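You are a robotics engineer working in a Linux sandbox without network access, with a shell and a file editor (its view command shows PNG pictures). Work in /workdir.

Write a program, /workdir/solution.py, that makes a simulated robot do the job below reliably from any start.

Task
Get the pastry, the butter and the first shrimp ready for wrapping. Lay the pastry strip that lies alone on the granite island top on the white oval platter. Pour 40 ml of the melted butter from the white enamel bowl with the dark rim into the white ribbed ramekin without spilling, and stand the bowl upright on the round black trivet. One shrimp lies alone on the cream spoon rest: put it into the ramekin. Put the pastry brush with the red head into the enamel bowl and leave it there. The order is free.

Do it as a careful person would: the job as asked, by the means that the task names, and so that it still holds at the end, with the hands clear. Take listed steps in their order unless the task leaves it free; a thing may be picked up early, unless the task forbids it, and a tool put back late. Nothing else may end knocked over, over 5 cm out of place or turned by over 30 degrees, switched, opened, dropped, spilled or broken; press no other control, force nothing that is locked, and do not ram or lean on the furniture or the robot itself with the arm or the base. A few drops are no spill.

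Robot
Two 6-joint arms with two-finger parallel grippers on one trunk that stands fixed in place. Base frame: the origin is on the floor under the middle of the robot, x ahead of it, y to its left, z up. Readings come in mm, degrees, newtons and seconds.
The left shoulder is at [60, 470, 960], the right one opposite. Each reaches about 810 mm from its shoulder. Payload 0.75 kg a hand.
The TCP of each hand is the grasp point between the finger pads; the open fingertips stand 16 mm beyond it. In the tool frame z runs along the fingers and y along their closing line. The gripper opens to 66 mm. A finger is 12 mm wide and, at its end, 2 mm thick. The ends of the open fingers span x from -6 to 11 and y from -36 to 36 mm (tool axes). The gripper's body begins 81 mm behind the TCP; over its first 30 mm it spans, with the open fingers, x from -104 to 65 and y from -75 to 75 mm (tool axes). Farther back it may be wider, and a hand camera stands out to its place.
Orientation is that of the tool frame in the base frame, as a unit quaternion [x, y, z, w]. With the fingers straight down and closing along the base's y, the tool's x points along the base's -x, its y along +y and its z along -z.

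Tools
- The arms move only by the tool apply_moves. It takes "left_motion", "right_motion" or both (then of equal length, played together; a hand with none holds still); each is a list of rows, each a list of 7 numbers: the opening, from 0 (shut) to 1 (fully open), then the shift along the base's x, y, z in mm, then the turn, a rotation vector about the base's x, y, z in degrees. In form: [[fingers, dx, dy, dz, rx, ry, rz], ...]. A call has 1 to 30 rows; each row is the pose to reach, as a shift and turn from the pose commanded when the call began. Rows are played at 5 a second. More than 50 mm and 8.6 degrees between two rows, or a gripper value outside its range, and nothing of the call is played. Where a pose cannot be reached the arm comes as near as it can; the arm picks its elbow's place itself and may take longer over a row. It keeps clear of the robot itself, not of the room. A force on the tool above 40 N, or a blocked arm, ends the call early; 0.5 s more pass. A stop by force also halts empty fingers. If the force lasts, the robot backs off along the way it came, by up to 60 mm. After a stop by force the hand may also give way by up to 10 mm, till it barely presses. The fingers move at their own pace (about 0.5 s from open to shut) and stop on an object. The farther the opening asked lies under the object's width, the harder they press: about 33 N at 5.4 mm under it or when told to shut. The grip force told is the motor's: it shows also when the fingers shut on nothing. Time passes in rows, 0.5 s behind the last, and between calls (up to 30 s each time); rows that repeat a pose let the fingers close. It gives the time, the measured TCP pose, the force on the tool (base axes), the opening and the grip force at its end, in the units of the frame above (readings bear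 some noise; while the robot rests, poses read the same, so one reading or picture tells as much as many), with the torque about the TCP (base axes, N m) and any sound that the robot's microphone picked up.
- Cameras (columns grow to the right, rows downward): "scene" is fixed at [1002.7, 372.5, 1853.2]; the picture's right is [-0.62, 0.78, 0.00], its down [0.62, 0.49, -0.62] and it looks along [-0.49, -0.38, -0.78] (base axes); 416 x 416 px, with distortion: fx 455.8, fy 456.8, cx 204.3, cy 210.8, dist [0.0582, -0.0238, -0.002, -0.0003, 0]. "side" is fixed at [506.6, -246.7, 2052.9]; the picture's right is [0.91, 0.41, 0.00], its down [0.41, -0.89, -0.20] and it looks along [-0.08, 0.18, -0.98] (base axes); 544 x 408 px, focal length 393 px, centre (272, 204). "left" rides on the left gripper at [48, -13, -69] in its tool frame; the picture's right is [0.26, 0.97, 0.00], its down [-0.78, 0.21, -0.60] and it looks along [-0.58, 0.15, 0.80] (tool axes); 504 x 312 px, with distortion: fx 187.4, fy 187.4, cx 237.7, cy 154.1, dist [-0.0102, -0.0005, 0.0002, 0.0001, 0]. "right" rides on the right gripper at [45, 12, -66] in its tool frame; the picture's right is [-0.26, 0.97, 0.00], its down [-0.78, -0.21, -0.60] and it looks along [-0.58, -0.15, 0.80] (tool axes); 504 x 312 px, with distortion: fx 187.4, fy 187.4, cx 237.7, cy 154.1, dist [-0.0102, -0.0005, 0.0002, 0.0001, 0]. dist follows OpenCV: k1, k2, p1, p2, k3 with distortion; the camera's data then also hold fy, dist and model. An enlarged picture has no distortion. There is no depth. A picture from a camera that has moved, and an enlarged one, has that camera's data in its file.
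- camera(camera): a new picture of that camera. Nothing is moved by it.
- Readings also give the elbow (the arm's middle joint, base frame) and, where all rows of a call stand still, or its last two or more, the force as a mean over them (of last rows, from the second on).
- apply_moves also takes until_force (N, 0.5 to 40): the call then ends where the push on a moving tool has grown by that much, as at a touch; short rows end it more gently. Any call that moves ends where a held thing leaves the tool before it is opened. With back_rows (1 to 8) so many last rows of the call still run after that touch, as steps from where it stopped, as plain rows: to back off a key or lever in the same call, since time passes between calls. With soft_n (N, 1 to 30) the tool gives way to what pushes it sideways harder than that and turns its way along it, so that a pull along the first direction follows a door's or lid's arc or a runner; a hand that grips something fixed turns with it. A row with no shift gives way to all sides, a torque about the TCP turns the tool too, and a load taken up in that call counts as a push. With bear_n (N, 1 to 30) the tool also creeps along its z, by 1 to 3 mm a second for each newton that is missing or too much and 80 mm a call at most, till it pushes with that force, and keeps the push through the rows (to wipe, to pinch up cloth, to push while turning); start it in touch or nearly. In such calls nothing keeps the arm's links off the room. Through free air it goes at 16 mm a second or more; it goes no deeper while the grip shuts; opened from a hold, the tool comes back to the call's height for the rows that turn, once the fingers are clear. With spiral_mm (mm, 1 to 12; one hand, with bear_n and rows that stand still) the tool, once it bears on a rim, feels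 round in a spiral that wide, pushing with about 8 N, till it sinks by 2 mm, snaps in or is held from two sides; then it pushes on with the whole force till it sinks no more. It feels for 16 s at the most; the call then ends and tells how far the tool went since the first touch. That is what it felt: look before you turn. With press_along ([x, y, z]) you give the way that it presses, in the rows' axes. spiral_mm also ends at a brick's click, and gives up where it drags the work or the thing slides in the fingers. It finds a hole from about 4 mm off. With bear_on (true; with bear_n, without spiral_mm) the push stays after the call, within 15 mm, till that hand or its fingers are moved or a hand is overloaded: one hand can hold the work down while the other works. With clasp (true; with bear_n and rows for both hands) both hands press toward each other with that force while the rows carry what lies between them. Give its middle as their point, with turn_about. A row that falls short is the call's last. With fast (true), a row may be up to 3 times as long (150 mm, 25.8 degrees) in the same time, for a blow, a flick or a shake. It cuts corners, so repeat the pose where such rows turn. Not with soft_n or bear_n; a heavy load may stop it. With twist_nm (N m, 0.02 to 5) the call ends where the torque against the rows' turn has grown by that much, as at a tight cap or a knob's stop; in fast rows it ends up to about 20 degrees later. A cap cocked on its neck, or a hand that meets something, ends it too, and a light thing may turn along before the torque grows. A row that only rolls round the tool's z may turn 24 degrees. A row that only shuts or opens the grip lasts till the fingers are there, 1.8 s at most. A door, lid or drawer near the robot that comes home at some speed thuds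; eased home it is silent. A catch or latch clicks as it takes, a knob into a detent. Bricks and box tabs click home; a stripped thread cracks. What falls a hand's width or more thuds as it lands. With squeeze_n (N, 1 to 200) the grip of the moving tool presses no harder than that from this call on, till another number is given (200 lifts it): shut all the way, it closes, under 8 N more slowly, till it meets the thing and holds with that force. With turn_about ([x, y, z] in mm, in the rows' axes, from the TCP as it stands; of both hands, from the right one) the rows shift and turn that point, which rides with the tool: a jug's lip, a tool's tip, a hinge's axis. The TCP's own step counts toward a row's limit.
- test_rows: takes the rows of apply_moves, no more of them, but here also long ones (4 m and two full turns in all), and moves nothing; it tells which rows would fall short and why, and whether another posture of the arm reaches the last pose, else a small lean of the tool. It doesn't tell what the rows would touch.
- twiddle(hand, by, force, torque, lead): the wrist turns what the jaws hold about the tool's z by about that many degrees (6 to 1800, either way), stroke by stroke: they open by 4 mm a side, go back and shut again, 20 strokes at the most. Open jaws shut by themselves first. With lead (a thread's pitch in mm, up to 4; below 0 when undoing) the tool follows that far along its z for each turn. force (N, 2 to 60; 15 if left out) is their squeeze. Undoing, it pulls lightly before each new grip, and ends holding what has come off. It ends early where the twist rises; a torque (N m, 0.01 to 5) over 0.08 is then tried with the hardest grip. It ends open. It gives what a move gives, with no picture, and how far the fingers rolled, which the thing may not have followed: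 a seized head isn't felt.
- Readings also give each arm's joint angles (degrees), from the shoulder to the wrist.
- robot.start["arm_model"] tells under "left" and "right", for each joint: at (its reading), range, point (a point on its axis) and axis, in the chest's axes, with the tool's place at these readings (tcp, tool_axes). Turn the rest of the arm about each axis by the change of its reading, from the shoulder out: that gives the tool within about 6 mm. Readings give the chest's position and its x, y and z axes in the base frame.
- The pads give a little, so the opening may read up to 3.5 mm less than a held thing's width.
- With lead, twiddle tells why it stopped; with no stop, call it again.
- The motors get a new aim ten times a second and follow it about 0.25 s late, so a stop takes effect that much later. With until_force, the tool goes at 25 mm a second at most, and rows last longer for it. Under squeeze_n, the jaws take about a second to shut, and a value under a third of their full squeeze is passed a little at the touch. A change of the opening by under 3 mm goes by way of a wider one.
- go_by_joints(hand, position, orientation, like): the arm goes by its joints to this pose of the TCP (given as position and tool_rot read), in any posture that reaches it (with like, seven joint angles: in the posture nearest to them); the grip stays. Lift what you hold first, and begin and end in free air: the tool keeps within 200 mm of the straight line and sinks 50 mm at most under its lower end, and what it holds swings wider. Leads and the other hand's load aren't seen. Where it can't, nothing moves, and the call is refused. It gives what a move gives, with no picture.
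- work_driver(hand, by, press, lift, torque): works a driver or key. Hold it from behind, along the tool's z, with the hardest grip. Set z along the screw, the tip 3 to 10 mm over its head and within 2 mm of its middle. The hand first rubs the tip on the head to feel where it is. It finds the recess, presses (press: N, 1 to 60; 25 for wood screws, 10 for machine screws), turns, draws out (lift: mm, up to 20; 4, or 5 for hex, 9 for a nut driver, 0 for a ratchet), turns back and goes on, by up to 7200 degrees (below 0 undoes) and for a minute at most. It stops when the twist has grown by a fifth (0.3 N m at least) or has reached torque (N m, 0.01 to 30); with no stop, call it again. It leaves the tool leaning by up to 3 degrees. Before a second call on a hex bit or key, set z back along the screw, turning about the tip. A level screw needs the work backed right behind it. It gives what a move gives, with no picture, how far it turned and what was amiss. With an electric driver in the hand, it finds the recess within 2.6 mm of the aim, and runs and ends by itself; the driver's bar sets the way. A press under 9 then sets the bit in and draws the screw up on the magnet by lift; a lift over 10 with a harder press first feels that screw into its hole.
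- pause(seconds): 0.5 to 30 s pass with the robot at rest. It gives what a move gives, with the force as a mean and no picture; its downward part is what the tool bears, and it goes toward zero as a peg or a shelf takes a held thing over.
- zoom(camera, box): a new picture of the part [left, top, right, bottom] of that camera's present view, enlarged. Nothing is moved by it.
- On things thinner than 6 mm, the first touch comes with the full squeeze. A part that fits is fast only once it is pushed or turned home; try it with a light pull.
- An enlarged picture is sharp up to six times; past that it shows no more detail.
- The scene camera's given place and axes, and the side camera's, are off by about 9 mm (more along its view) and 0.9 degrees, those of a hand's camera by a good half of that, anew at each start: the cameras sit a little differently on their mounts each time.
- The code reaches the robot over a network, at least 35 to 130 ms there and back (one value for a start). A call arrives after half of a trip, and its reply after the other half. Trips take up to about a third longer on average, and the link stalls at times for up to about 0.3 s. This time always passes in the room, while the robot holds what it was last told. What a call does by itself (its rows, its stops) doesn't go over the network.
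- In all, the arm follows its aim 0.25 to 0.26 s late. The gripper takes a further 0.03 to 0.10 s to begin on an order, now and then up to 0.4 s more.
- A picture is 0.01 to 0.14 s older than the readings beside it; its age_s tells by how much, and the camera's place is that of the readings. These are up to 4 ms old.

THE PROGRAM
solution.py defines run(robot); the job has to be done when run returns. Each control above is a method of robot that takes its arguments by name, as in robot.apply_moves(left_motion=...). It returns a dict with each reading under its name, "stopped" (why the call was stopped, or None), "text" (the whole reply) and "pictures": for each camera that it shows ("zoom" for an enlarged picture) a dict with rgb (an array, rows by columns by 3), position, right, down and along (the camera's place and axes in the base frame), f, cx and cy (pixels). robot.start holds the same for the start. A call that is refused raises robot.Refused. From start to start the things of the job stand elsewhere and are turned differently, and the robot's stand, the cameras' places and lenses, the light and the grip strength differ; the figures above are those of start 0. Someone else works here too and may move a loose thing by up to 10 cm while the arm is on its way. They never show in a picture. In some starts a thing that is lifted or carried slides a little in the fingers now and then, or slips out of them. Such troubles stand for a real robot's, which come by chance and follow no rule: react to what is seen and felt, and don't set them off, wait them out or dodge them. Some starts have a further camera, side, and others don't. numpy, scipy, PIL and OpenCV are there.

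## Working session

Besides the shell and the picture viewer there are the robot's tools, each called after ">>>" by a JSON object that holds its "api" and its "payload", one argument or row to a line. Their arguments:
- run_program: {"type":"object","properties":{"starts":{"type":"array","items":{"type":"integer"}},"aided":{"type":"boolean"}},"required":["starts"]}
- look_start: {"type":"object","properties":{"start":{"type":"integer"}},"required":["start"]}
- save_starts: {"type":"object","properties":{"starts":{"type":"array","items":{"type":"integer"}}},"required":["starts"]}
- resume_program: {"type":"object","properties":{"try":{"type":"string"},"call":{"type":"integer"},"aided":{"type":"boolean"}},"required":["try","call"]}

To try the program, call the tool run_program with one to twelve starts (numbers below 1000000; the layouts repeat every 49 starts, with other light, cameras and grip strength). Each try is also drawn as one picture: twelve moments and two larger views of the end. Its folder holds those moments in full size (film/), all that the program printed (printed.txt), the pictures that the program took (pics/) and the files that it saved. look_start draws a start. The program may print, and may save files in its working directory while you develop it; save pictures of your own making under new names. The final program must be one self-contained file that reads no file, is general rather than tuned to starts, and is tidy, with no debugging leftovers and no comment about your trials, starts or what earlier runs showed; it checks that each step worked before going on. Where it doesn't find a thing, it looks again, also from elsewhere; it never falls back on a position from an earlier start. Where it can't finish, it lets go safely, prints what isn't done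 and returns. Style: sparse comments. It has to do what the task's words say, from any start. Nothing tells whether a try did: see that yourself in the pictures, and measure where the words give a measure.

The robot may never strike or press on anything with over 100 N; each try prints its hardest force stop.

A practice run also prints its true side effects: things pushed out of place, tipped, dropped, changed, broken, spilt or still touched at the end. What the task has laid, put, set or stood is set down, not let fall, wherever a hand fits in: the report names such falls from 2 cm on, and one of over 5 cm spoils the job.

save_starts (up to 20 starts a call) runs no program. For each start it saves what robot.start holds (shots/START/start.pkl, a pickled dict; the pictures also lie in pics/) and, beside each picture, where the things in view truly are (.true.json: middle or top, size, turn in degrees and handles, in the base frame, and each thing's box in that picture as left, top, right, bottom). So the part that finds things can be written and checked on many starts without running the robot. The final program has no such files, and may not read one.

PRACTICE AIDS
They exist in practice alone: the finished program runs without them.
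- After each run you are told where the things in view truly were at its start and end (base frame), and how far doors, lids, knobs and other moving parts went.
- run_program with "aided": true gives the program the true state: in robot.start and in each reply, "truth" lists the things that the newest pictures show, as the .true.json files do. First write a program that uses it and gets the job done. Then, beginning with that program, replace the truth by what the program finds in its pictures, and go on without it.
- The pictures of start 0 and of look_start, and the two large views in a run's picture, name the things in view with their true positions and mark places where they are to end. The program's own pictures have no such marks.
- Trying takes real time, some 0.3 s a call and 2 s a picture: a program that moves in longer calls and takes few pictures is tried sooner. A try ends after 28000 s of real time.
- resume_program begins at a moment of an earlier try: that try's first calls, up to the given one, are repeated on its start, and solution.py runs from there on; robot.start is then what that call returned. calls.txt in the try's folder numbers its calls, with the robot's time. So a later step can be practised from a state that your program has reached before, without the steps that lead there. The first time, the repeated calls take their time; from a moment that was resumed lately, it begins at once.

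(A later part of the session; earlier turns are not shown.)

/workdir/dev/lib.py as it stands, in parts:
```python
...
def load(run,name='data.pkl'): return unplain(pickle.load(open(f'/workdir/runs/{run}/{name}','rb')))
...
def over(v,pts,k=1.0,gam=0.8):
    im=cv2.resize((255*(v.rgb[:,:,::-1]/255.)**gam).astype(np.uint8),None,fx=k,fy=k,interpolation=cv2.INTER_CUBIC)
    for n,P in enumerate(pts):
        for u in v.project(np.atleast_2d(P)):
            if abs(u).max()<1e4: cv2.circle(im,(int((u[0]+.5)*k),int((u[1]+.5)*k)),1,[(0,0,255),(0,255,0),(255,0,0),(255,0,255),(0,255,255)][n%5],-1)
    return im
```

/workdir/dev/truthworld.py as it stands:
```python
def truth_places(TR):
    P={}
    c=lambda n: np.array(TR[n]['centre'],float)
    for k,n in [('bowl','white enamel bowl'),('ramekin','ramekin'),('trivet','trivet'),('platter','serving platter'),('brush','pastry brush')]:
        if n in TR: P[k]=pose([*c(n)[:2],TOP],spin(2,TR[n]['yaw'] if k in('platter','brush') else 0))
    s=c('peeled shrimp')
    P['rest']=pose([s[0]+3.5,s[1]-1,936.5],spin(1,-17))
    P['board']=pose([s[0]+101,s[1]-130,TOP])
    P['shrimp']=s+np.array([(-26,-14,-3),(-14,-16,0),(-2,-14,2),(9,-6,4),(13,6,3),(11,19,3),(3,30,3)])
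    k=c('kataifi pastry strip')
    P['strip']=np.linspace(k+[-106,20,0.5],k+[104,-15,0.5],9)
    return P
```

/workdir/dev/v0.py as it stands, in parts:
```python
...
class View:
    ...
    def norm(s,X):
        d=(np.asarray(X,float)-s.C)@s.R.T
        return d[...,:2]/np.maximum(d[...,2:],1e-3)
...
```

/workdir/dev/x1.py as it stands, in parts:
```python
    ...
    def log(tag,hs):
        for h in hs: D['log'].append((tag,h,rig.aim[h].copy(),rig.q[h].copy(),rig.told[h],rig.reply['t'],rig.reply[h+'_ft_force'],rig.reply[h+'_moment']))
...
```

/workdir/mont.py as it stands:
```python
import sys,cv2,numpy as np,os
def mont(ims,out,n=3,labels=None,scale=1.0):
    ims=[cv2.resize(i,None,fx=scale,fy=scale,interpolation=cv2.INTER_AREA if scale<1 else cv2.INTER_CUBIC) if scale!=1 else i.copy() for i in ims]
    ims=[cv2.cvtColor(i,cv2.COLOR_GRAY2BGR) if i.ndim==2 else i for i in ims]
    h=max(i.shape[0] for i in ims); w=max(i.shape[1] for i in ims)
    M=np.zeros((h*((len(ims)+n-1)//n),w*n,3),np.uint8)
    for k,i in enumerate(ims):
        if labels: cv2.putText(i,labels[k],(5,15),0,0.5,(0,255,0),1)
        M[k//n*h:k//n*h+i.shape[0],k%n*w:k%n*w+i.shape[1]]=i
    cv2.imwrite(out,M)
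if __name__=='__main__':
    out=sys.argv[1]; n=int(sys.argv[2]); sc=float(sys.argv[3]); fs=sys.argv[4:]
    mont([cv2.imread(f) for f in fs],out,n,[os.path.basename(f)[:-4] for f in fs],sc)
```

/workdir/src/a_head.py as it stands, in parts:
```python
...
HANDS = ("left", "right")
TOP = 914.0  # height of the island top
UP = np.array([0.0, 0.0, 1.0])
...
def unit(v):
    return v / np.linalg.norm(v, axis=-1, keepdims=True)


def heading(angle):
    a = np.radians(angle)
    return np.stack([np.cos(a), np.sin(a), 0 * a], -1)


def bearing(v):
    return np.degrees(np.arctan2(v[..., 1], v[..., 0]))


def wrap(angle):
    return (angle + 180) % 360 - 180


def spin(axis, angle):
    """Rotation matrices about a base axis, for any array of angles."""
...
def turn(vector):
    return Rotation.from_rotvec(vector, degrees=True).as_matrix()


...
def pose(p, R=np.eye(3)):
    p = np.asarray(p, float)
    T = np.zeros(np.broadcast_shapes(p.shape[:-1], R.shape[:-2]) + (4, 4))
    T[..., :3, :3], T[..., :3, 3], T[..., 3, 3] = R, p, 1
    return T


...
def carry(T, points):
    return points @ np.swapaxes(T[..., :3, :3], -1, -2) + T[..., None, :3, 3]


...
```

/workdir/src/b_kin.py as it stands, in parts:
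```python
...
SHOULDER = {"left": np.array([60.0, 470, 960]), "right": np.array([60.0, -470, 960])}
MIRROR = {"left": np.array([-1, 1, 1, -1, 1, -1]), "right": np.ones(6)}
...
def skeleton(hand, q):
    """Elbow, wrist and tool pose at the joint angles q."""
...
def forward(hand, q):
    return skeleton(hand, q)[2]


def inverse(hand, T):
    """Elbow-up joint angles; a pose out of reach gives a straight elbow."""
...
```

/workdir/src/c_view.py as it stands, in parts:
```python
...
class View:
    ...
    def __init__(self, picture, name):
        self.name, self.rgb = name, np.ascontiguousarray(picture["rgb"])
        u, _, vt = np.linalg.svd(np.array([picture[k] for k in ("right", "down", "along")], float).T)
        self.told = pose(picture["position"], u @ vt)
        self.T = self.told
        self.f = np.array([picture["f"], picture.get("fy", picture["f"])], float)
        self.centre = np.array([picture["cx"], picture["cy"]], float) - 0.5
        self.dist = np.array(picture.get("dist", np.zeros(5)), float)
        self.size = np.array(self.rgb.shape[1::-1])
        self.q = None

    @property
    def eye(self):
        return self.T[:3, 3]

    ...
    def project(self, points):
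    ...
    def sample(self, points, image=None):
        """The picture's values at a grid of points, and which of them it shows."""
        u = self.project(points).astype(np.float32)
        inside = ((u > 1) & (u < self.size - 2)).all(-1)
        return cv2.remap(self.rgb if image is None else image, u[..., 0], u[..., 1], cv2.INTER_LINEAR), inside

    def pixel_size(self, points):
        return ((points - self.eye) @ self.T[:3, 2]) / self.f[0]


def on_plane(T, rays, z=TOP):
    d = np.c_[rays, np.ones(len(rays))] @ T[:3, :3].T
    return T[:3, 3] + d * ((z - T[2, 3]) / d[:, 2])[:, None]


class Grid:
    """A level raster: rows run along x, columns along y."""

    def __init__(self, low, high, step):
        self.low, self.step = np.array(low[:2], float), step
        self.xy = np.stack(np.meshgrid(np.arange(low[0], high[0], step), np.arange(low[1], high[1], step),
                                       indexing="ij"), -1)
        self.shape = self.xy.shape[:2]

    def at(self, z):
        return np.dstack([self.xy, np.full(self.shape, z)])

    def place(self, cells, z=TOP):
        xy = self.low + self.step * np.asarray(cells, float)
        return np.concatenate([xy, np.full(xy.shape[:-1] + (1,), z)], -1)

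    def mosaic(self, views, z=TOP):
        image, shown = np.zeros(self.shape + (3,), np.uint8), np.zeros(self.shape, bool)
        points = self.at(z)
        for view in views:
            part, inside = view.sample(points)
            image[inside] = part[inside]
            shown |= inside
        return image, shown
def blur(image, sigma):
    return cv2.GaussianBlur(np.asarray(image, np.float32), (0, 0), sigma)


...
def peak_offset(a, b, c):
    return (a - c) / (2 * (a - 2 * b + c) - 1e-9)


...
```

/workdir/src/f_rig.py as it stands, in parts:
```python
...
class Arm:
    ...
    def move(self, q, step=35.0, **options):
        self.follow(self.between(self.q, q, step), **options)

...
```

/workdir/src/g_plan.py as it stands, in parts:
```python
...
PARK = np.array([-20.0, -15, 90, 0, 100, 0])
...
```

View /tmp/a.png

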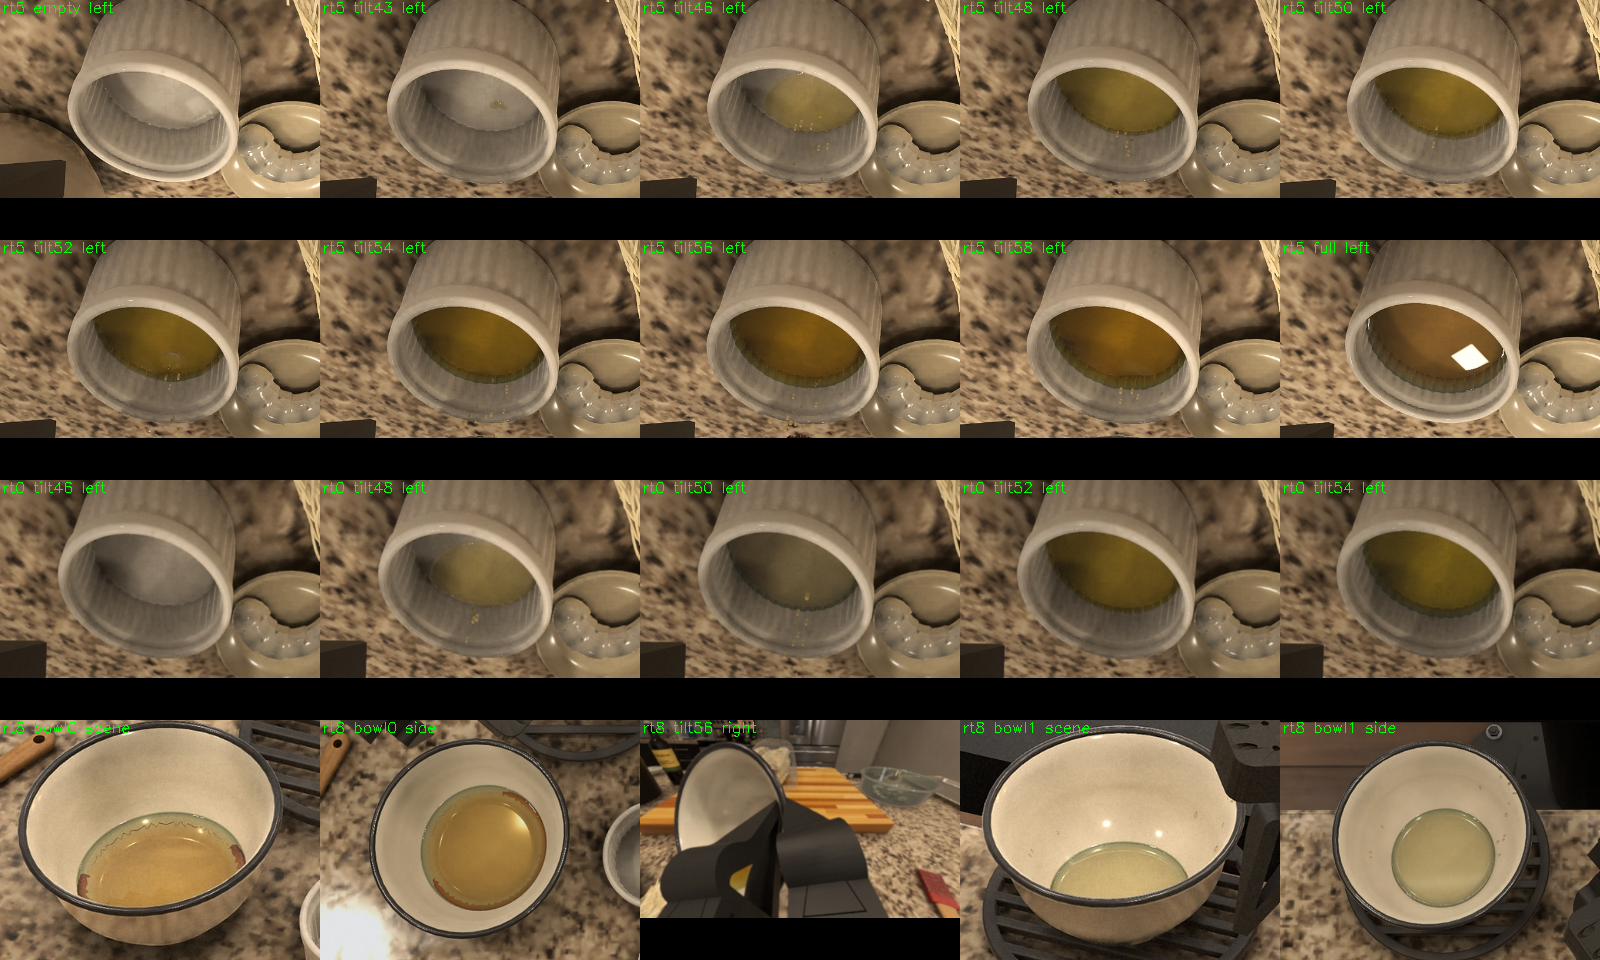

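```bash
cd /workdir && mkdir -p old && cp -r src old/src1 && git init -q . 2>/dev/null; rm src/e_room.py && mv src/c_view.py src/d_view.py && cat > src/c_room.py <<'E'


# ---------------------------------------------------------------- shapes and clearances

class Turned:
    """A solid of revolution, given by its (radius, height) outline; squash narrows it along y."""

    def __init__(self, outline, squash=1.0):
        self.outline, self.squash = np.array(outline, float), squash
        image = np.ones((720, 560), np.uint8)
        cv2.fillPoly(image, [np.round(2 * self.outline + [0, 200]).astype(np.int32)], 0)
        outside, inside = (cv2.distanceTransform(i, cv2.DIST_L2, 5) for i in (image, 1 - image))
        self.table = (outside - inside) / 2

    def distance(self, p):
        r = np.hypot(p[..., 0], p[..., 1] / self.squash)
        rows, columns = np.clip(2 * p[..., 2] + 200.5, 0, 719), np.minimum(2 * r + 0.5, 559)
        return self.table[rows.astype(int), columns.astype(int)] * self.squash ** 0.3

    def skin(self, count=36):
        return np.concatenate([ring(r, z, count) for r, z in self.outline if r])


class Block:
    def __init__(self, low, high):
        self.low, self.high = np.array(low, np.float32), np.array(high, np.float32)

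    def distance(self, p):
        out = np.maximum(self.low - p, p - self.high)
        return np.linalg.norm(np.maximum(out, 0), axis=-1) + np.minimum(out.max(-1), 0)


def ring(radius, z, count=72):
    return radius * heading(np.arange(count) * 360 / count) + [0, 0, z]


BOWL_RIM, BOWL_HEIGHT, BOWL_FLARE = 79.0, 76.0, 13.0
RAMEKIN_RADIUS, RAMEKIN_HEIGHT, RAMEKIN_BORE, RAMEKIN_FLOOR = 45.0, 46.5, 39.0, 8.5
PLATTER_LENGTH, PLATTER_OVAL, PLATTER_HEIGHT, PLATTER_FLOOR = 150.0, 0.69, 28.0, 6.0
TRIVET_RADIUS, TRIVET_HEIGHT = 90.0, 18.0
DISH_RADIUS, DISH_DEPTH, DISH_SEAT = 46.5, 12.5, pose([0, 0, 22.5], spin(1, -17))
BRUSH_LENGTH, BRUSH_HEIGHT = 103.0, 11.0
BOARD_HEIGHT = 38.0

SHAPES = {
    "bowl": [Turned([(0, 0), (40, 0), (51, 11), (60, 24), (68.5, 41), (73, 61), (81, 73), (81, 78), (76, 78),
                     (70, 61), (65, 41), (57, 25), (48, 13), (38, 4), (0, 4)])],
    "ramekin": [Turned([(0, 0), (45, 0), (45, 46.5), (40, 46.5), (39, 8.5), (0, 8.5)])],
    "platter": [Turned([(0, 0), (105, 0), (150, 24), (150, 28), (146, 28), (103, 6), (0, 6)], PLATTER_OVAL)],
    "trivet": [Turned([(0, 0), (90, 0), (90, 18), (0, 18)])],
    "rest": [Turned([(0, -16), (29, -16), (47.5, -2), (47.5, 0.5), (44.5, 0.5), (28, -12.5), (0, -12.5)]),
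             Block((45, -14, -6), (115, 14, 2))],
    "brush": [Block((-103, -10, 0), (45, 10, 11)), Block((45, -18, 0), (103, 18, 11))],
    "board": [Block((0, 0, 0), (400, 620, BOARD_HEIGHT))],
}


def finger_points(width):
    """Points along the edges of each of the two fingers, in the tool frame."""
    z = np.r_[16:-44:-3.5, -48:-72:-6]
    low, high, thick = (np.interp(-z, [-16, 20, 55], v) for v in ([-4, -14, -27], [9, 18, 29], [2, 16, 31]))
    middle = (low + high) / 2
    edges = [(low, 0), (middle, 0), (high, 0), (low, thick), (middle, thick), (high, thick)]
    return [np.concatenate([np.c_[x, side * (width / 2 + t + 0 * z), z] for x, t in edges]) for side in (-1, 1)]


def body_balls(hand):
    """Balls (x, y, z, radius) that fill the gripper's body and its two camera mounts."""
    y = np.linspace(-69, 69, 13)
    rail = [np.c_[np.interp(abs(y), [15, 69], x), y, 0 * y + z, 0 * y + 8]
            for z, ends in ((-77, ([-16, -14], [0, 0], [15, 12])), (-89, ([-31, -16], [28, 14])),
                            (-98, ([-32, -14], [20, 12]))) for x in ends]
    side = 12.5 if hand == "right" else -12.5
    others = [(52, side, -81, 15), (38, side, -87, 8), (-97, -9, -114, 22), (-97, 9, -114, 22), (-76, -9, -122, 20),
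              (-76, 9, -122, 20), (-50, 0, -124, 18)] + [(-3, 0, z, 34) for z in range(-120, -201, -20)]
    return np.concatenate(rail + [others])


BODY = {hand: body_balls(hand) for hand in HANDS}


def link_points(start, end, count):
    return start[..., None, :] + np.linspace(0, 1, count)[:, None] * (end - start)[..., None, :]


def arm_balls(hand, T):
    """Centres and radii of balls that fill the forearm and the gripper's body."""
    elbow, wrist, _ = skeleton(hand, inverse(hand, T))
    return (np.concatenate([carry(T, BODY[hand][:, :3]), link_points(wrist, elbow, 12)], -2),
            np.r_[BODY[hand][:, 3], [32] * 12])


def clearance(points, places, radii=0.0):
    """The least distance of each set of points or balls from the placed things."""
    least = np.full(points.shape[:-2], 40.0)
    for name, T in places.items():
        if name in SHAPES:
            local = ((points - T[:3, 3]) @ T[:3, :3]).astype(np.float32)
            for shape in SHAPES[name]:
                least = np.minimum(least, (shape.distance(local) - radii).min(-1))
    return least


def without(places, *names):
    return {name: place for name, place in places.items() if name not in names}
E
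python3 - <<'E'
s=open('/workdir/src/d_view.py').read()
s=s.replace('''        self.q = None

''','''        self.q, self.hidden, self.colours = None, np.zeros(self.rgb.shape[:2], np.uint8), None

''',1)
s=s.replace('''        inside = ((u > 1) & (u < self.size - 2)).all(-1)
''','''        inside = ((u > 1) & (u < self.size - 2)).all(-1)
        inside &= cv2.remap(self.hidden, u[..., 0], u[..., 1], cv2.INTER_NEAREST) == 0
''')
s=s.replace('''        return ((points - self.eye) @ self.T[:3, 2]) / self.f[0]
''','''        return ((points - self.eye) @ self.T[:3, 2]) / self.f[0]

    def coarseness(self, points):
        """The length on a level surface that one pixel covers."""
        d = self.eye - points
        return self.pixel_size(points) * np.linalg.norm(d, axis=-1) / np.maximum(d[..., 2], 1)

    def hide(self, hand, T, width):
        """Marks the pixels that an arm covers."""
        for finger in finger_points(width):
            finger = carry(T, finger)
            finger = finger[self.pixel_size(finger) * self.f[0] > 6]
            if len(finger):
                hull = cv2.convexHull(self.project(finger).astype(np.int32))
                cv2.fillConvexPoly(self.hidden, hull, 1)
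                cv2.polylines(self.hidden, [hull], True, 1, int(np.clip(2 / self.pixel_size(finger).mean(), 1, 40)))
        if hand != self.name:
            centres, radii = arm_balls(hand, T)
            centres, radii = np.r_[centres, link_points(centres[-1], SHOULDER[hand], 8)], np.r_[radii, [55] * 8]
            for u, size, radius in zip(self.project(centres), self.pixel_size(centres), radii):
                if size * self.f[0] > 2 * radius:
                    cv2.circle(self.hidden, (int(u[0]), int(u[1])), int((radius + 5) / size), 1, -1)

    def tints(self, points):
        """Lightness, red over green and green over blue, as logarithms, at a grid of points."""
        if self.colours is None:
            size = (self.eye[2] - TOP) / self.f[0]
            r, g, b = np.log(blur(self.rgb, np.clip(0.4 / size, 0.4, 3)) + 4).transpose(2, 0, 1)
            self.colours = np.dstack([(r + g + b) / 3, r - g, g - b])
        return self.sample(points, self.colours)
''')
open('/workdir/src/d_view.py','w').write(s)
E
cat > src/e_sight.py <<'E'


# ---------------------------------------------------------------- finding things by their outlines

LIGHTER, DARKER = np.array([8.0, 0, 0]), np.array([-4.0, 0, 0])
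REDDER, GREYER = np.array([0, 14.0, 0]), np.array([-2.0, -12, -16])
FLAT, TURNING, FREE = [50, 50, 0, 0, 0, 0], [50, 50, 0, 0, 0, 20], [10, 10, 10, 8, 8, 0]
WORK_LOW, WORK_HIGH = np.array([170.0, -640]), np.array([800.0, 440])


def edges(line, colour, closed=False):
    """Rows of point, normal and colour for a line that has more of that colour on its left."""
    line = np.asarray(line, float)
    ahead = np.roll(line, -1, 0) - np.roll(line, 1, 0) if closed else np.gradient(line, axis=0)
    return np.c_[line, unit(np.cross(ahead, UP)), np.tile(colour, (len(line), 1))]


def band(spine, half_width, colour):
    """The two long edges of a band that has more of that colour than its surroundings."""
    side = edges(spine, colour)[:, 3:6] * np.reshape(half_width, (-1, 1))
    return np.r_[edges(spine + side, colour), edges((spine - side)[::-1], colour)]


def resampled(line, count):
    line = np.asarray(line, float)
    run = np.r_[0, np.cumsum(np.linalg.norm(np.diff(line, axis=0), axis=1))]
    return np.stack([np.interp(np.linspace(0, run[-1], count), run, c) for c in line.T], -1)


class Outline:
    """How a thing looks: its edges in its own frame, the turns to try and the ways it can move."""

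    def __init__(self, parts, turns=(0,), freedom=FLAT, seat=np.eye(4)):
        self.points, self.normals, self.colours = np.split(np.concatenate(parts), 3, axis=1)
        self.turns, self.freedom, self.seat = turns, np.array(freedom, float), seat
        self.radius = np.linalg.norm(self.points[:, :2], axis=1).max()

    def candidates(self, views, low, high, height, count=3, step=2.0):
        """The poses, with the origin between low and high, at which the pictures show most of the edges."""
        margin = int(self.radius / step) + 4
        grid = Grid(low - margin * step, high + margin * step, step)
        points = grid.at(height + carry(self.seat, self.points)[:, 2].mean())
        rows, columns = np.array(grid.shape) - 2 * margin
        palette, which = np.unique(self.colours, axis=0, return_inverse=True)
        rasters, seen = [], np.ones((rows, columns))
        for _, group in itertools.groupby(views, lambda view: tuple(view.eye)):
            image = np.full((len(palette),) + grid.shape, np.nan, np.float32)
            for view in group:
                tints, shown = view.tints(points)
                shown &= view.coarseness(points) < 3.5
                image[:, shown] = palette @ tints[shown].T
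            if np.isfinite(image).any():
                rasters.append(image)
                seen += blur(np.isfinite(image[0]), margin / 2)[margin:-margin, margin:-margin]
        best, best_turn = np.zeros((rows, columns)), np.zeros((rows, columns))
        for angle in self.turns:
            T, total = pose(np.zeros(3), spin(2, angle)) @ self.seat, np.zeros((rows, columns), np.float32)
            inner, outer = (np.round(carry(T, self.points + d * self.normals)[:, :2] / step).astype(int) + margin
                            for d in (-2.3, 2.3))
            for image in rasters:
                for k, (i, j), (m, n) in zip(which.ravel(), inner, outer):
                    rise = image[k, i:i + rows, j:j + columns] - image[k, m:m + rows, n:n + columns]
                    total += np.clip(cv2.patchNaNs(rise, 0), -1, 1)
            best_turn[total > best] = angle
            best = np.maximum(best, total)
        best /= np.sqrt(seen)
        for _ in range(count):
            i, j = np.unravel_index(best.argmax(), best.shape)
            yield pose(grid.place([i + margin, j + margin], height), spin(2, best_turn[i, j])) @ self.seat
            cv2.circle(best, (int(j), int(i)), 8, 0, -1)

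    def steps(self, view, T, reach):
        """How strongly the colour steps at each edge, for shifts along its normal; and which edges are in sight."""
        points, normals = carry(T, self.points), self.normals @ T[:3, :3].T
        shifts = np.arange(-reach - 5, reach + 5.1, 0.5)
        tints, shown = view.tints(points[:, None] + shifts[:, None] * normals[:, None])
        width = np.clip(0.6 * view.pixel_size(points).mean(), 1.0, 2.0)
        t = np.arange(-5, 5.1, 0.5)
        kernel = -t * np.exp(-t ** 2 / (2 * width ** 2))
        rise = cv2.filter2D((tints * self.colours[:, None]).sum(-1), -1, kernel[None] / kernel[t < 0].sum())
        facing = abs(np.sum(unit(np.cross(np.cross(T[:3, 2], normals), points - view.eye)) * normals, 1))
        return shifts[10:-10], rise[:, 10:-10], shown.all(1) & (view.pixel_size(points) < 3.5 * facing)

    def refine(self, views, T, freedom=None, reaches=(5, 3, 2)):
        """Fits the pose to the edges found near the expected ones."""
        freedom = self.freedom if freedom is None else np.array(freedom, float)
        start, x = T, np.zeros(6)

        def placed(x):
            return pose(start[:3, 3] + x[:3] * freedom[:3], turn(x[3:] * freedom[3:]) @ start[:3, :3])

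        for reach in reaches:
            index, planes, offsets = [], [], []
            for view in views:
                shifts, rise, shown = self.steps(view, T, reach)
                k = np.clip((rise * np.exp(-(shifts / reach) ** 2)).argmax(1), 1, len(shifts) - 2)
                a, b, c = (rise[range(len(k)), k + d] for d in (-1, 0, 1))
                good = np.flatnonzero(shown & (b > 0.4))
                normals = self.normals @ T[:3, :3].T
                found = carry(T, self.points) + normals * (shifts[k] + np.clip(peak_offset(a, b, c), -1, 1) / 2)[:, None]
                across = unit(np.cross(np.cross(T[:3, 2], normals), found - view.eye))
                across /= np.hypot(0.5, 0.5 * view.pixel_size(found))[:, None] * (1.5 if view.q is None else 1)
                index.append(good), planes.append(across[good]), offsets.append((across * found).sum(1)[good])
            index, planes, offsets = (np.concatenate(v) for v in (index, planes, offsets))
            if len(index) < 10:
                break
            x = least_squares(lambda x: np.r_[(planes * carry(placed(x), self.points[index])).sum(1) - offsets, x],
                              x, loss="cauchy", f_scale=1.5, max_nfev=15).x
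            T = placed(x)
        return T

    def support(self, views, T):
        """The share of the outline that the pictures bear out, less what they contradict."""
        total, count = np.zeros(len(self.points)), np.zeros(len(self.points))
        for view in views:
            _, rise, shown = self.steps(view, T, 1)
            total += shown * np.clip(rise[:, 0] + rise[:, 2] + rise[:, 4], -2, 2) / 2
            count += shown
        return (total / np.maximum(count, 1)).mean(), (count > 0).mean()

    def find(self, views, low, high, height=TOP):
        """The likeliest poses, each with its support and the share of it that is in sight."""
        poses = [self.refine(views, T) for T in self.candidates(views, low, high, height)]
        return sorted(((T, *self.support(views, T)) for T in poses), key=lambda found: -found[1])


def along_x(start, end, z, count, y=0.0):
    return np.linspace([start, y, z], [end, y, z], count)


SHRIMP = resampled([(-26, -14, -3), (-14, -16, 0), (-2, -14, 2), (9, -6, 4), (13, 6, 3), (11, 19, 3), (3, 30, 3)], 15)
OUTLINES = {
    "bowl": Outline([edges(ring(77, 76, 48), -DARKER, True), edges(ring(81.5, 75, 48), DARKER, True)]),
    "ramekin": Outline([edges(ring(40.5, 46.5, 36), -LIGHTER, True), edges(ring(45, 46, 36), LIGHTER, True)]),
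    "trivet": Outline([edges(ring(TRIVET_RADIUS, 14), DARKER, True)]),
    "platter": Outline([edges(ring(PLATTER_LENGTH, 27) * [1, PLATTER_OVAL, 1], LIGHTER, True)], range(0, 180, 6), TURNING),
    "rest": Outline([edges(ring(DISH_RADIUS + 0.5, -0.5, 48)[3:-2], LIGHTER), band(along_x(54, 94, 0, 8), 13.5, LIGHTER)],
                    range(-30, 31, 5), TURNING, DISH_SEAT),
    "brush": Outline([band(along_x(48, 98, 7, 10), 17, REDDER), band(along_x(-95, 30, 6, 14), np.linspace(8, 11, 14), REDDER)],
                     range(0, 360, 3), TURNING),
    "shrimp": Outline([band(SHRIMP * [1, 1, 0], np.interp(range(15), [0, 4, 9, 14], [8.5, 10.5, 10, 6]), GREYER)],
                      range(0, 360, 10), TURNING),
}
E
cat > dev/ds.py <<'E'
from lib import *
exec(open('/workdir/dev/truthworld.py').read())
def fix(v):
    if not hasattr(v,'hidden'): v.hidden=np.zeros(v.rgb.shape[:2],np.uint8); v.colours=None
    return v
def start_set(run):
    D=load(run); P=truth_places({t['name']:t for t in D['truth']})
    for vs in list(D['fixed2'].values())+list(D['views'].values()):
        for v in vs:
            fix(v)
            for h in HANDS: v.hide(h,forward(h,PARK*MIRROR[h]+[0,1.4,.4,0,0,0]),66)
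    for v in D['shots']:
        fix(v).hide(v.name,forward(v.name,v.q+D['cal'][1][v.name]),66)
    return D,P
RUNS=sorted(os.path.basename(r) for r in glob.glob('/workdir/runs/011_*'))
def overl(v,O,T,k=1): 
    im=over(v,[carry(T,O.points)],k); m=cv2.resize(v.hidden,im.shape[1::-1],interpolation=cv2.INTER_NEAREST)>0; im[m,0]=120; return im
E
sed -i 's/^BOWL_SKIN.*/BOWL_SKIN = SHAPES["bowl"][0].skin()/' src/g_plan.py
cat > dev/t15.py <<'E'
from ds import *
names=sys.argv[2].split(',')
for run in RUNS:
    D,P=start_set(run); views={'scene':D['fixed2']['scene'],'side':D['fixed2']['side'],'hands':D['shots']}[sys.argv[1]]
    o=run[-3:]
    for n in names:
        t=time.time(); F=OUTLINES[n].find(views,WORK_LOW,WORK_HIGH,934 if n=='shrimp' else TOP); T,s,c=F[0]
        tr=P[n][:3,3] if n!='shrimp' else P[n][3]-[9,-6,4]
        d=T[:3,3]-tr; dy=wrap(bearing(T[:3,0])-(bearing(P[n][:3,0]) if n!='shrimp' else 0)) 
        o+=f' |{n[:4]} {d[0]:5.1f} {d[1]:5.1f} {dy:4.0f} s{s:.2f}/{c:.1f} {max([f[1] for f in F if np.linalg.norm(f[0][:3,3]-T[:3,3])>8]+[0]):.2f} {time.time()-t:.0f}s'
    print(o,flush=True)
E
cd dev; python3 t15.py scene bowl,ramekin,trivet,platter > /tmp/o1 & python3 t15.py scene rest,brush,shrimp; wait; cat /tmp/o1
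```

```text
100 |rest  72.5 267.4   -3 s0.49/1.0 0.31 0s |brus -31.9 -21.6   -0 s0.64/1.0 0.59 1s |shri  -4.7   4.2  -13 s0.74/1.0 0.69 0s
102 |rest -95.2 -57.2  -31 s0.22/1.0 0.19 0s |brus 289.3 488.2   85 s0.77/1.0 0.53 1s |shri  -4.8  -1.0  -15 s0.73/1.0 0.60 0s
104 |rest -153.2  41.0    7 s0.24/1.0 0.21 0s |brus  19.3  10.8    1 s0.93/1.0 0.00 1s |shri   2.9   9.8    8 s0.76/1.0 0.73 0s
109 |rest   3.2   2.8   -3 s0.82/1.0 0.34 0s |brus -11.2 -16.3    1 s0.68/1.0 0.67 1s |shri   0.6   4.2   -7 s0.78/1.0 0.69 0s
112 |rest  84.7 257.4   -8 s0.43/1.0 0.35 0s |brus -28.3 -23.2   -1 s0.66/1.0 0.62 1s |shri  -4.2  -3.3   -5 s0.80/1.0 0.62 0s
118 |rest -165.7 -257.5   -3 s0.31/1.0 0.28 0s |brus -18.3  -8.3    0 s0.84/1.0 0.00 1s |shri   0.7   0.3    4 s0.87/1.0 0.62 0s
122 |rest -278.1 -482.5  -27 s0.41/1.0 0.37 0s |brus 234.9 438.4  -20 s0.70/1.0 0.64 1s |shri  77.8 -73.4  103 s0.65/0.8 0.56 0s
129 |rest -27.6  32.6    8 s0.35/1.0 0.28 0s |brus   8.7  19.4    0 s0.85/1.0 0.70 1s |shri   2.3   9.0    7 s0.74/1.0 0.67 0s
131 |rest  -2.7   0.7   -1 s0.99/1.0 0.33 0s |brus  -0.3   0.5   -0 s0.98/1.0 0.00 1s |shri  -1.0   7.1   17 s0.76/1.0 0.62 0s
138 |rest -65.2 -317.6   12 s0.39/1.0 0.16 0s |brus 182.1 428.6 -159 s0.67/1.0 0.64 1s |shri  -0.2   3.8   -3 s0.65/1.0 0.54 0s
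140 |rest -14.4 -90.0   16 s0.43/1.0 0.28 0s |brus 326.3 186.1 -147 s0.51/1.0 0.42 1s |shri -288.6 -23.5  157 s0.65/1.0 0.62 0s
145 |rest 211.0 271.6  -29 s0.45/0.9 0.16 0s |brus 386.4  29.7   83 s0.57/0.9 0.57 1s |shri  -8.5  -0.2  -13 s0.69/1.0 0.55 0s
100 |bowl  -0.4   3.9    0 s0.99/1.0 0.41 0s |rame  -1.7   3.8    0 s1.00/1.0 0.37 0s |triv 144.5 -133.9    0 s0.97/1.0 0.57 0s |plat  -4.2   2.4 -180 s1.00/1.0 0.44 1s
102 |bowl  -2.1   0.4    0 s0.88/1.0 0.34 0s |rame  -1.8  -0.3    0 s1.00/1.0 0.31 0s |triv 131.1 -89.7    0 s0.73/1.0 0.38 0s |plat  -1.4  -2.7  179 s0.99/1.0 0.43 1s
104 |bowl   4.8   5.3    0 s0.86/1.0 0.41 0s |rame   3.4   4.8    0 s0.68/1.0 0.44 0s |triv 172.3 -12.4    0 s0.69/1.0 0.52 0s |plat   1.6   5.9 -180 s1.00/1.0 0.44 1s
109 |bowl   3.5   2.4    0 s0.88/1.0 0.58 0s |rame   2.3   2.2    0 s0.97/1.0 0.42 0s |triv   4.5   1.0    0 s0.56/1.0 0.34 0s |plat   1.4   3.0  180 s0.92/1.0 0.41 1s
112 |bowl  -5.1  -5.4    0 s0.97/1.0 0.37 0s |rame  -3.7  -4.2    0 s1.00/1.0 0.32 0s |triv 212.9 -165.5    0 s0.90/1.0 0.48 0s |plat  -1.3  -4.4  179 s0.90/1.0 0.34 1s
118 |bowl   0.1  -2.7    0 s0.80/0.9 0.50 0s |rame   0.6  -2.8    0 s0.98/1.0 0.40 0s |triv 195.4 -10.7    0 s0.57/1.0 0.56 0s |plat   1.9  -2.0  179 s1.00/1.0 0.48 1s
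122 |bowl  -4.7  -1.3    0 s0.36/0.4 0.25 0s |rame  13.4 434.7    0 s0.35/1.0 0.30 0s |triv 497.7 532.9    0 s0.48/1.0 0.33 0s |plat  -1.2  -0.3  179 s1.00/1.0 0.35 1s
129 |bowl   3.4   4.4    0 s0.94/1.0 0.50 0s |rame   1.9   5.1    0 s1.00/1.0 0.28 0s |triv 197.0 -58.2    0 s0.64/1.0 0.56 0s |plat   0.9   6.9  180 s1.00/1.0 0.43 1s
131 |bowl  -2.3   0.4    0 s0.95/1.0 0.53 0s |rame  -2.8   0.1    0 s1.00/1.0 0.44 0s |triv   5.7  -0.3    0 s0.70/1.0 0.40 0s |plat  -3.9   0.7  180 s0.97/1.0 0.44 1s
138 |bowl   0.4   0.3    0 s0.90/1.0 0.31 0s |rame   0.5   0.1    0 s1.00/1.0 0.42 0s |triv  98.7 -47.4    0 s0.66/1.0 0.46 0s |plat   1.8   0.8  180 s0.91/1.0 0.30 1s
140 |bowl  -2.5   2.3    0 s0.96/1.0 0.37 0s |rame  -1.7   0.5    0 s0.81/1.0 0.33 0s |triv 243.8 -163.3    0 s0.54/1.0 0.41 0s |plat   0.8  -1.9  180 s0.99/1.0 0.54 1s
145 |bowl  -6.8  -1.1    0 s0.99/1.0 0.30 0s |rame  -6.7   0.2    0 s1.00/1.0 0.36 0s |triv 226.7 -157.5    0 s0.73/1.0 0.43 0s |plat  -6.6  -0.4  179 s1.00/1.0 0.42 1s
```

```bash
cd /workdir/dev; python3 t15.py side bowl,ramekin,platter > /tmp/o1 & python3 t15.py hands bowl,ramekin,platter; wait; cat /tmp/o1; python3 - <<'E'
from ds import *
for r in RUNS+['010_start0','010_start4','010_start5','010_start8']:
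    D=load(r); m,z=D['cal']; print(r[-3:],z['left'],z['right'],m['left'],m['right'])
E
```

```text
100 |bowl  -0.4   3.7    0 s0.74/1.0 0.18 1s |rame  -2.0   3.5    0 s0.78/1.0 0.13 1s |plat  -3.8   2.8  180 s0.88/1.0 0.32 5s
102 |bowl  -1.7   0.5    0 s0.87/1.0 0.18 1s |rame  -2.0  -0.5    0 s0.69/1.0 0.29 1s |plat  -1.1  -2.9  179 s0.90/1.0 0.25 5s
104 |bowl   5.4   6.2    0 s0.90/1.0 0.12 1s |rame   3.8   5.7    0 s0.85/1.0 0.16 1s |plat   1.6   5.1  180 s0.97/1.0 0.31 5s
109 |bowl   3.1   2.7    0 s0.78/1.0 0.21 1s |rame   1.8   2.5    0 s0.93/1.0 0.21 1s |plat   0.5   2.9 -180 s0.96/1.0 0.36 5s
112 |bowl  -5.6  -6.0    0 s0.71/0.9 0.18 1s |rame  -4.2  -4.8    0 s0.96/1.0 0.30 1s |plat  -0.7  -3.7  180 s0.96/1.0 0.35 5s
118 |bowl  -0.3  -3.5    0 s0.71/0.9 0.13 1s |rame   0.1  -2.2    0 s0.75/1.0 0.19 1s |plat   1.5  -2.6  179 s0.90/1.0 0.44 5s
122 |bowl  -2.7   0.0    0 s0.83/1.0 0.12 1s |rame  -2.8  -1.1    0 s0.78/0.8 0.14 1s |plat  -0.9  -1.6  179 s0.92/1.0 0.40 5s
129 |bowl   2.7   4.9    0 s0.79/1.0 0.12 1s |rame   1.9   5.2    0 s0.84/1.0 0.12 1s |plat   1.4   6.7  180 s0.94/1.0 0.28 5s
131 |bowl  -2.2   0.7    0 s0.79/0.9 0.11 1s |rame  -3.3   0.0    0 s0.94/1.0 0.18 1s |plat  -4.8   0.5  179 s0.93/1.0 0.40 5s
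138 |bowl  -0.5   0.9    0 s0.81/1.0 0.20 1s |rame  -0.0   0.5    0 s0.54/0.9 0.19 1s |plat   2.1  -0.1  179 s0.98/1.0 0.40 5s
140 |bowl  -1.6   1.5    0 s0.76/1.0 0.10 1s |rame  -1.0  -0.2    0 s0.79/1.0 0.22 1s |plat   0.3  -2.2  179 s0.95/1.0 0.36 5s
145 |bowl  -7.3  -1.7    0 s0.76/1.0 0.14 1s |rame  -6.7  -0.4    0 s0.86/0.9 0.25 1s |plat  -4.8   1.5 -180 s0.81/1.0 0.32 5s
100 |bowl  -0.6   3.4    0 s0.94/1.0 0.29 0s |rame  -2.1   3.0    0 s1.00/1.0 0.49 0s |plat  -4.2   3.0 -180 s0.88/1.0 0.48 1s
102 |bowl  -1.9  -0.4    0 s0.83/1.0 0.32 0s |rame  -2.0  -1.2    0 s1.00/1.0 0.62 0s |plat  -1.3  -2.1  179 s1.00/1.0 0.30 1s
104 |bowl   5.0   6.1    0 s0.88/1.0 0.34 0s |rame   3.5   5.9    0 s0.89/0.9 0.37 0s |plat   1.3   5.5 -180 s1.00/1.0 0.32 1s
109 |bowl   3.2   2.5    0 s0.94/1.0 0.36 0s |rame   1.8   2.4    0 s0.94/0.9 0.57 0s |plat   0.4   2.3 -180 s0.81/1.0 0.41 1s
112 |bowl  -5.3  -5.9    0 s0.84/1.0 0.47 0s |rame  -3.9  -4.9    0 s1.00/1.0 0.63 0s |plat  -0.7  -4.2  179 s0.81/1.0 0.35 0s
118 |bowl  -0.2  -2.6    0 s0.94/1.0 0.54 0s |rame   0.5  -2.3    0 s1.00/1.0 0.48 0s |plat   1.8  -2.7  179 s1.00/1.0 0.32 0s
122 |bowl  -3.2  -0.2    0 s0.89/1.0 0.38 0s |rame  -2.6  -0.4    0 s0.72/1.0 0.42 0s |plat  -1.1  -0.7  179 s1.00/1.0 0.40 1s
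129 |bowl   2.8   5.3    0 s0.89/1.0 0.33 0s |rame   1.7   5.5    0 s0.88/0.9 0.26 0s |plat   0.5   6.5  180 s0.98/1.0 0.27 1s
131 |bowl  -2.2   0.4    0 s0.96/1.0 0.35 0s |rame  -3.3   0.2    0 s0.94/0.9 0.34 0s |plat  -3.7   0.7  180 s1.00/1.0 0.37 1s
138 |bowl  -0.6   0.8    0 s0.93/1.0 0.35 0s |rame  -0.1   0.3    0 s1.00/1.0 0.67 0s |plat   1.9   0.3  179 s0.95/1.0 0.34 1s
140 |bowl  -1.3   0.6    0 s0.90/1.0 0.27 0s |rame  -1.1  -0.2    0 s1.00/1.0 0.48 0s |plat   0.0  -1.3  179 s1.00/1.0 0.35 1s
145 |bowl  -7.2  -0.7    0 s0.79/1.0 0.35 0s |rame  -7.1  -0.3    0 s0.72/1.0 0.35 0s |plat  -4.7   0.1  179 s0.89/1.0 0.38 1s
100 [ 0.94  0.1  -0.09 -1.78  1.89  1.65] [ 0.17 -0.01  0.2   0.72 -0.61  5.69] [-0.13  0.74  4.93 -0.16 -0.68 -0.34] [ 1.38  0.69 -6.27 -0.51 -0.17 -0.01]
102 [ 0.87  0.15 -0.15 -3.01  0.71  1.16] [-0.91  0.23 -0.04  2.09  0.9   0.23] [-2.08 -0.48 12.34  0.01 -0.31 -0.09] [-3.2   6.14 -9.82 -0.1   0.09  0.13]
104 [ 0.02 -0.05  0.13  1.59  0.15 -0.26] [ 0.2   0.14 -0.09  1.17 -2.09  5.6 ] [-1.7   1.06 -2.63  0.12  0.06  0.12] [ 1.53 -0.91 -3.32  0.01 -0.28 -0.15]
109 [-0.11  0.01 -0.08  1.27  0.07 -0.11] [ 0.74  0.24 -0.22 -1.34 -0.62 -0.02] [-2.96  1.5   4.8   0.11 -0.15 -0.08] [  1.26  -4.29 -12.99  -0.45   0.15   0.1 ]
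112 [-1.7  -0.1   0.11  3.23 -1.39 -2.06] [-0.05  0.07  0.18 -1.55  2.1  -0.52] [-1.4  -3.09  6.44  0.12 -0.05 -0.05] [ 2.09 -2.1   2.44  0.41  0.01 -0.04]
118 [-0.02 -0.09 -0.01 -1.17 -0.74 -0.13] [ 0.32  0.17 -0.14 -1.61  0.69  3.94] [-5.68 -1.2   9.66  0.33 -0.14 -0.1 ] [ 2.13 -5.87 -0.46  0.48  0.07  0.11]
122 [-0.6   0.19 -0.19  1.29  0.55  0.11] [-1.    0.04  0.24  2.27  0.99  0.49] [1.37 0.6  3.72 0.33 0.53 0.44] [-0.69 -3.87 -4.69  0.15  0.18  0.08]
129 [-1.04  0.11 -0.18  4.03  0.7  -0.47] [-0.66  0.08 -0.05  2.92 -0.92  2.  ] [-1.23  2.6  10.97 -0.12 -0.23 -0.19] [ 0.19  2.36 -9.1  -0.59  0.04  0.03]
131 [ 0.55  0.1  -0.32 -1.11  1.19  1.79] [ 0.56  0.11  0.06 -1.35  0.43  0.6 ] [-2.49 -2.7   7.68 -0.01  0.05  0.1 ] [-0.87  4.32 -0.71  0.15 -0.15 -0.09]
138 [-1.37  0.13  0.24  3.4  -2.01 -0.95] [-1.7   0.01  0.07  4.29  0.71 -0.56] [-1.98  4.06  8.86  0.21  0.03  0.02] [-3.29 -5.9  -2.44 -0.23 -0.03  0.02]
140 [-0.13  0.19 -0.08 -0.07 -0.9   2.24] [-2.4  -0.06  0.56  6.51  0.15  2.15] [-4.41  2.17  0.49  0.15 -0.17 -0.14] [-5.39  2.36  9.46  0.34 -0.18  0.02]
145 [-1.26  0.24 -0.35  2.97  1.94  4.19] [ 0.27 -0.1   0.33 -1.18  2.16 -0.25] [-2.93  2.47 -4.55  0.03  0.25  0.3 ] [ 3.48  2.54  7.69 -0.2   0.17  0.06]
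rt0 [ 0.18 -0.17  0.35 -0.51  0.55  0.7 ] [ 0.92  0.43 -0.37 -2.77  1.43 -0.17] [ 0.95  5.04  6.04  0.23 -0.17 -0.1 ] [  0.53   2.94 -16.47  -0.2   -0.28  -0.23]
rt4 [ 0.91  0.15 -0.32 -3.    0.81  1.08] [-0.8   0.12  0.01  2.17  0.78 -0.04] [ 0.8  -2.65  0.69 -0.02 -0.16 -0.1 ] [ 2.44  6.29 -4.7  -0.37  0.21  0.12]
rt5 [-1.24  0.1  -0.25  3.09  0.62  0.3 ] [ 0.2   0.29 -0.36 -0.87  0.95  2.62] [-0.76  0.72  1.13 -0.37 -0.19 -0.21] [ 0.21  2.36  4.38 -0.78  0.03  0.04]
rt8 [ 0.25  0.17 -0.32 -1.74 -0.72  2.49] [ 0.19  0.34 -0.28 -1.91  1.23  3.17] [-3.68 -0.67  1.77  0.01  0.09  0.15] [ 5.13 -1.31 -4.02 -0.07  0.33  0.27]
```

```bash
cd /workdir/dev; cat > v9.py <<'E'
from ds import *
ims=[]
for run in ['011_start104','011_start109','011_start112','011_start140','011_start145','011_start102']:
    D,P=start_set(run)
    for h in HANDS:
        v=[s for s in D['shots'] if s.name==h][0]; T=forward(h,v.q+D['cal'][1][h])
        F=[carry(T,f) for f in finger_points(66)]
        v0=copy.copy(v); v0.T=T@np.linalg.inv(forward(h,v.q))@v.told
        im=over(v,F,k=3,gam=0.6)
        for f in F:
            for u in v0.project(f[[0,22,44]]): cv2.circle(im,(int((u[0]+.5)*3),int((u[1]+.5)*3)),3,(255,0,0),1)
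        ims.append(im[250:600,400:1100])
mont(ims,'/tmp/a.png',2,scale=0.85)
E
python3 v9.py
```

```text
(no output)
```

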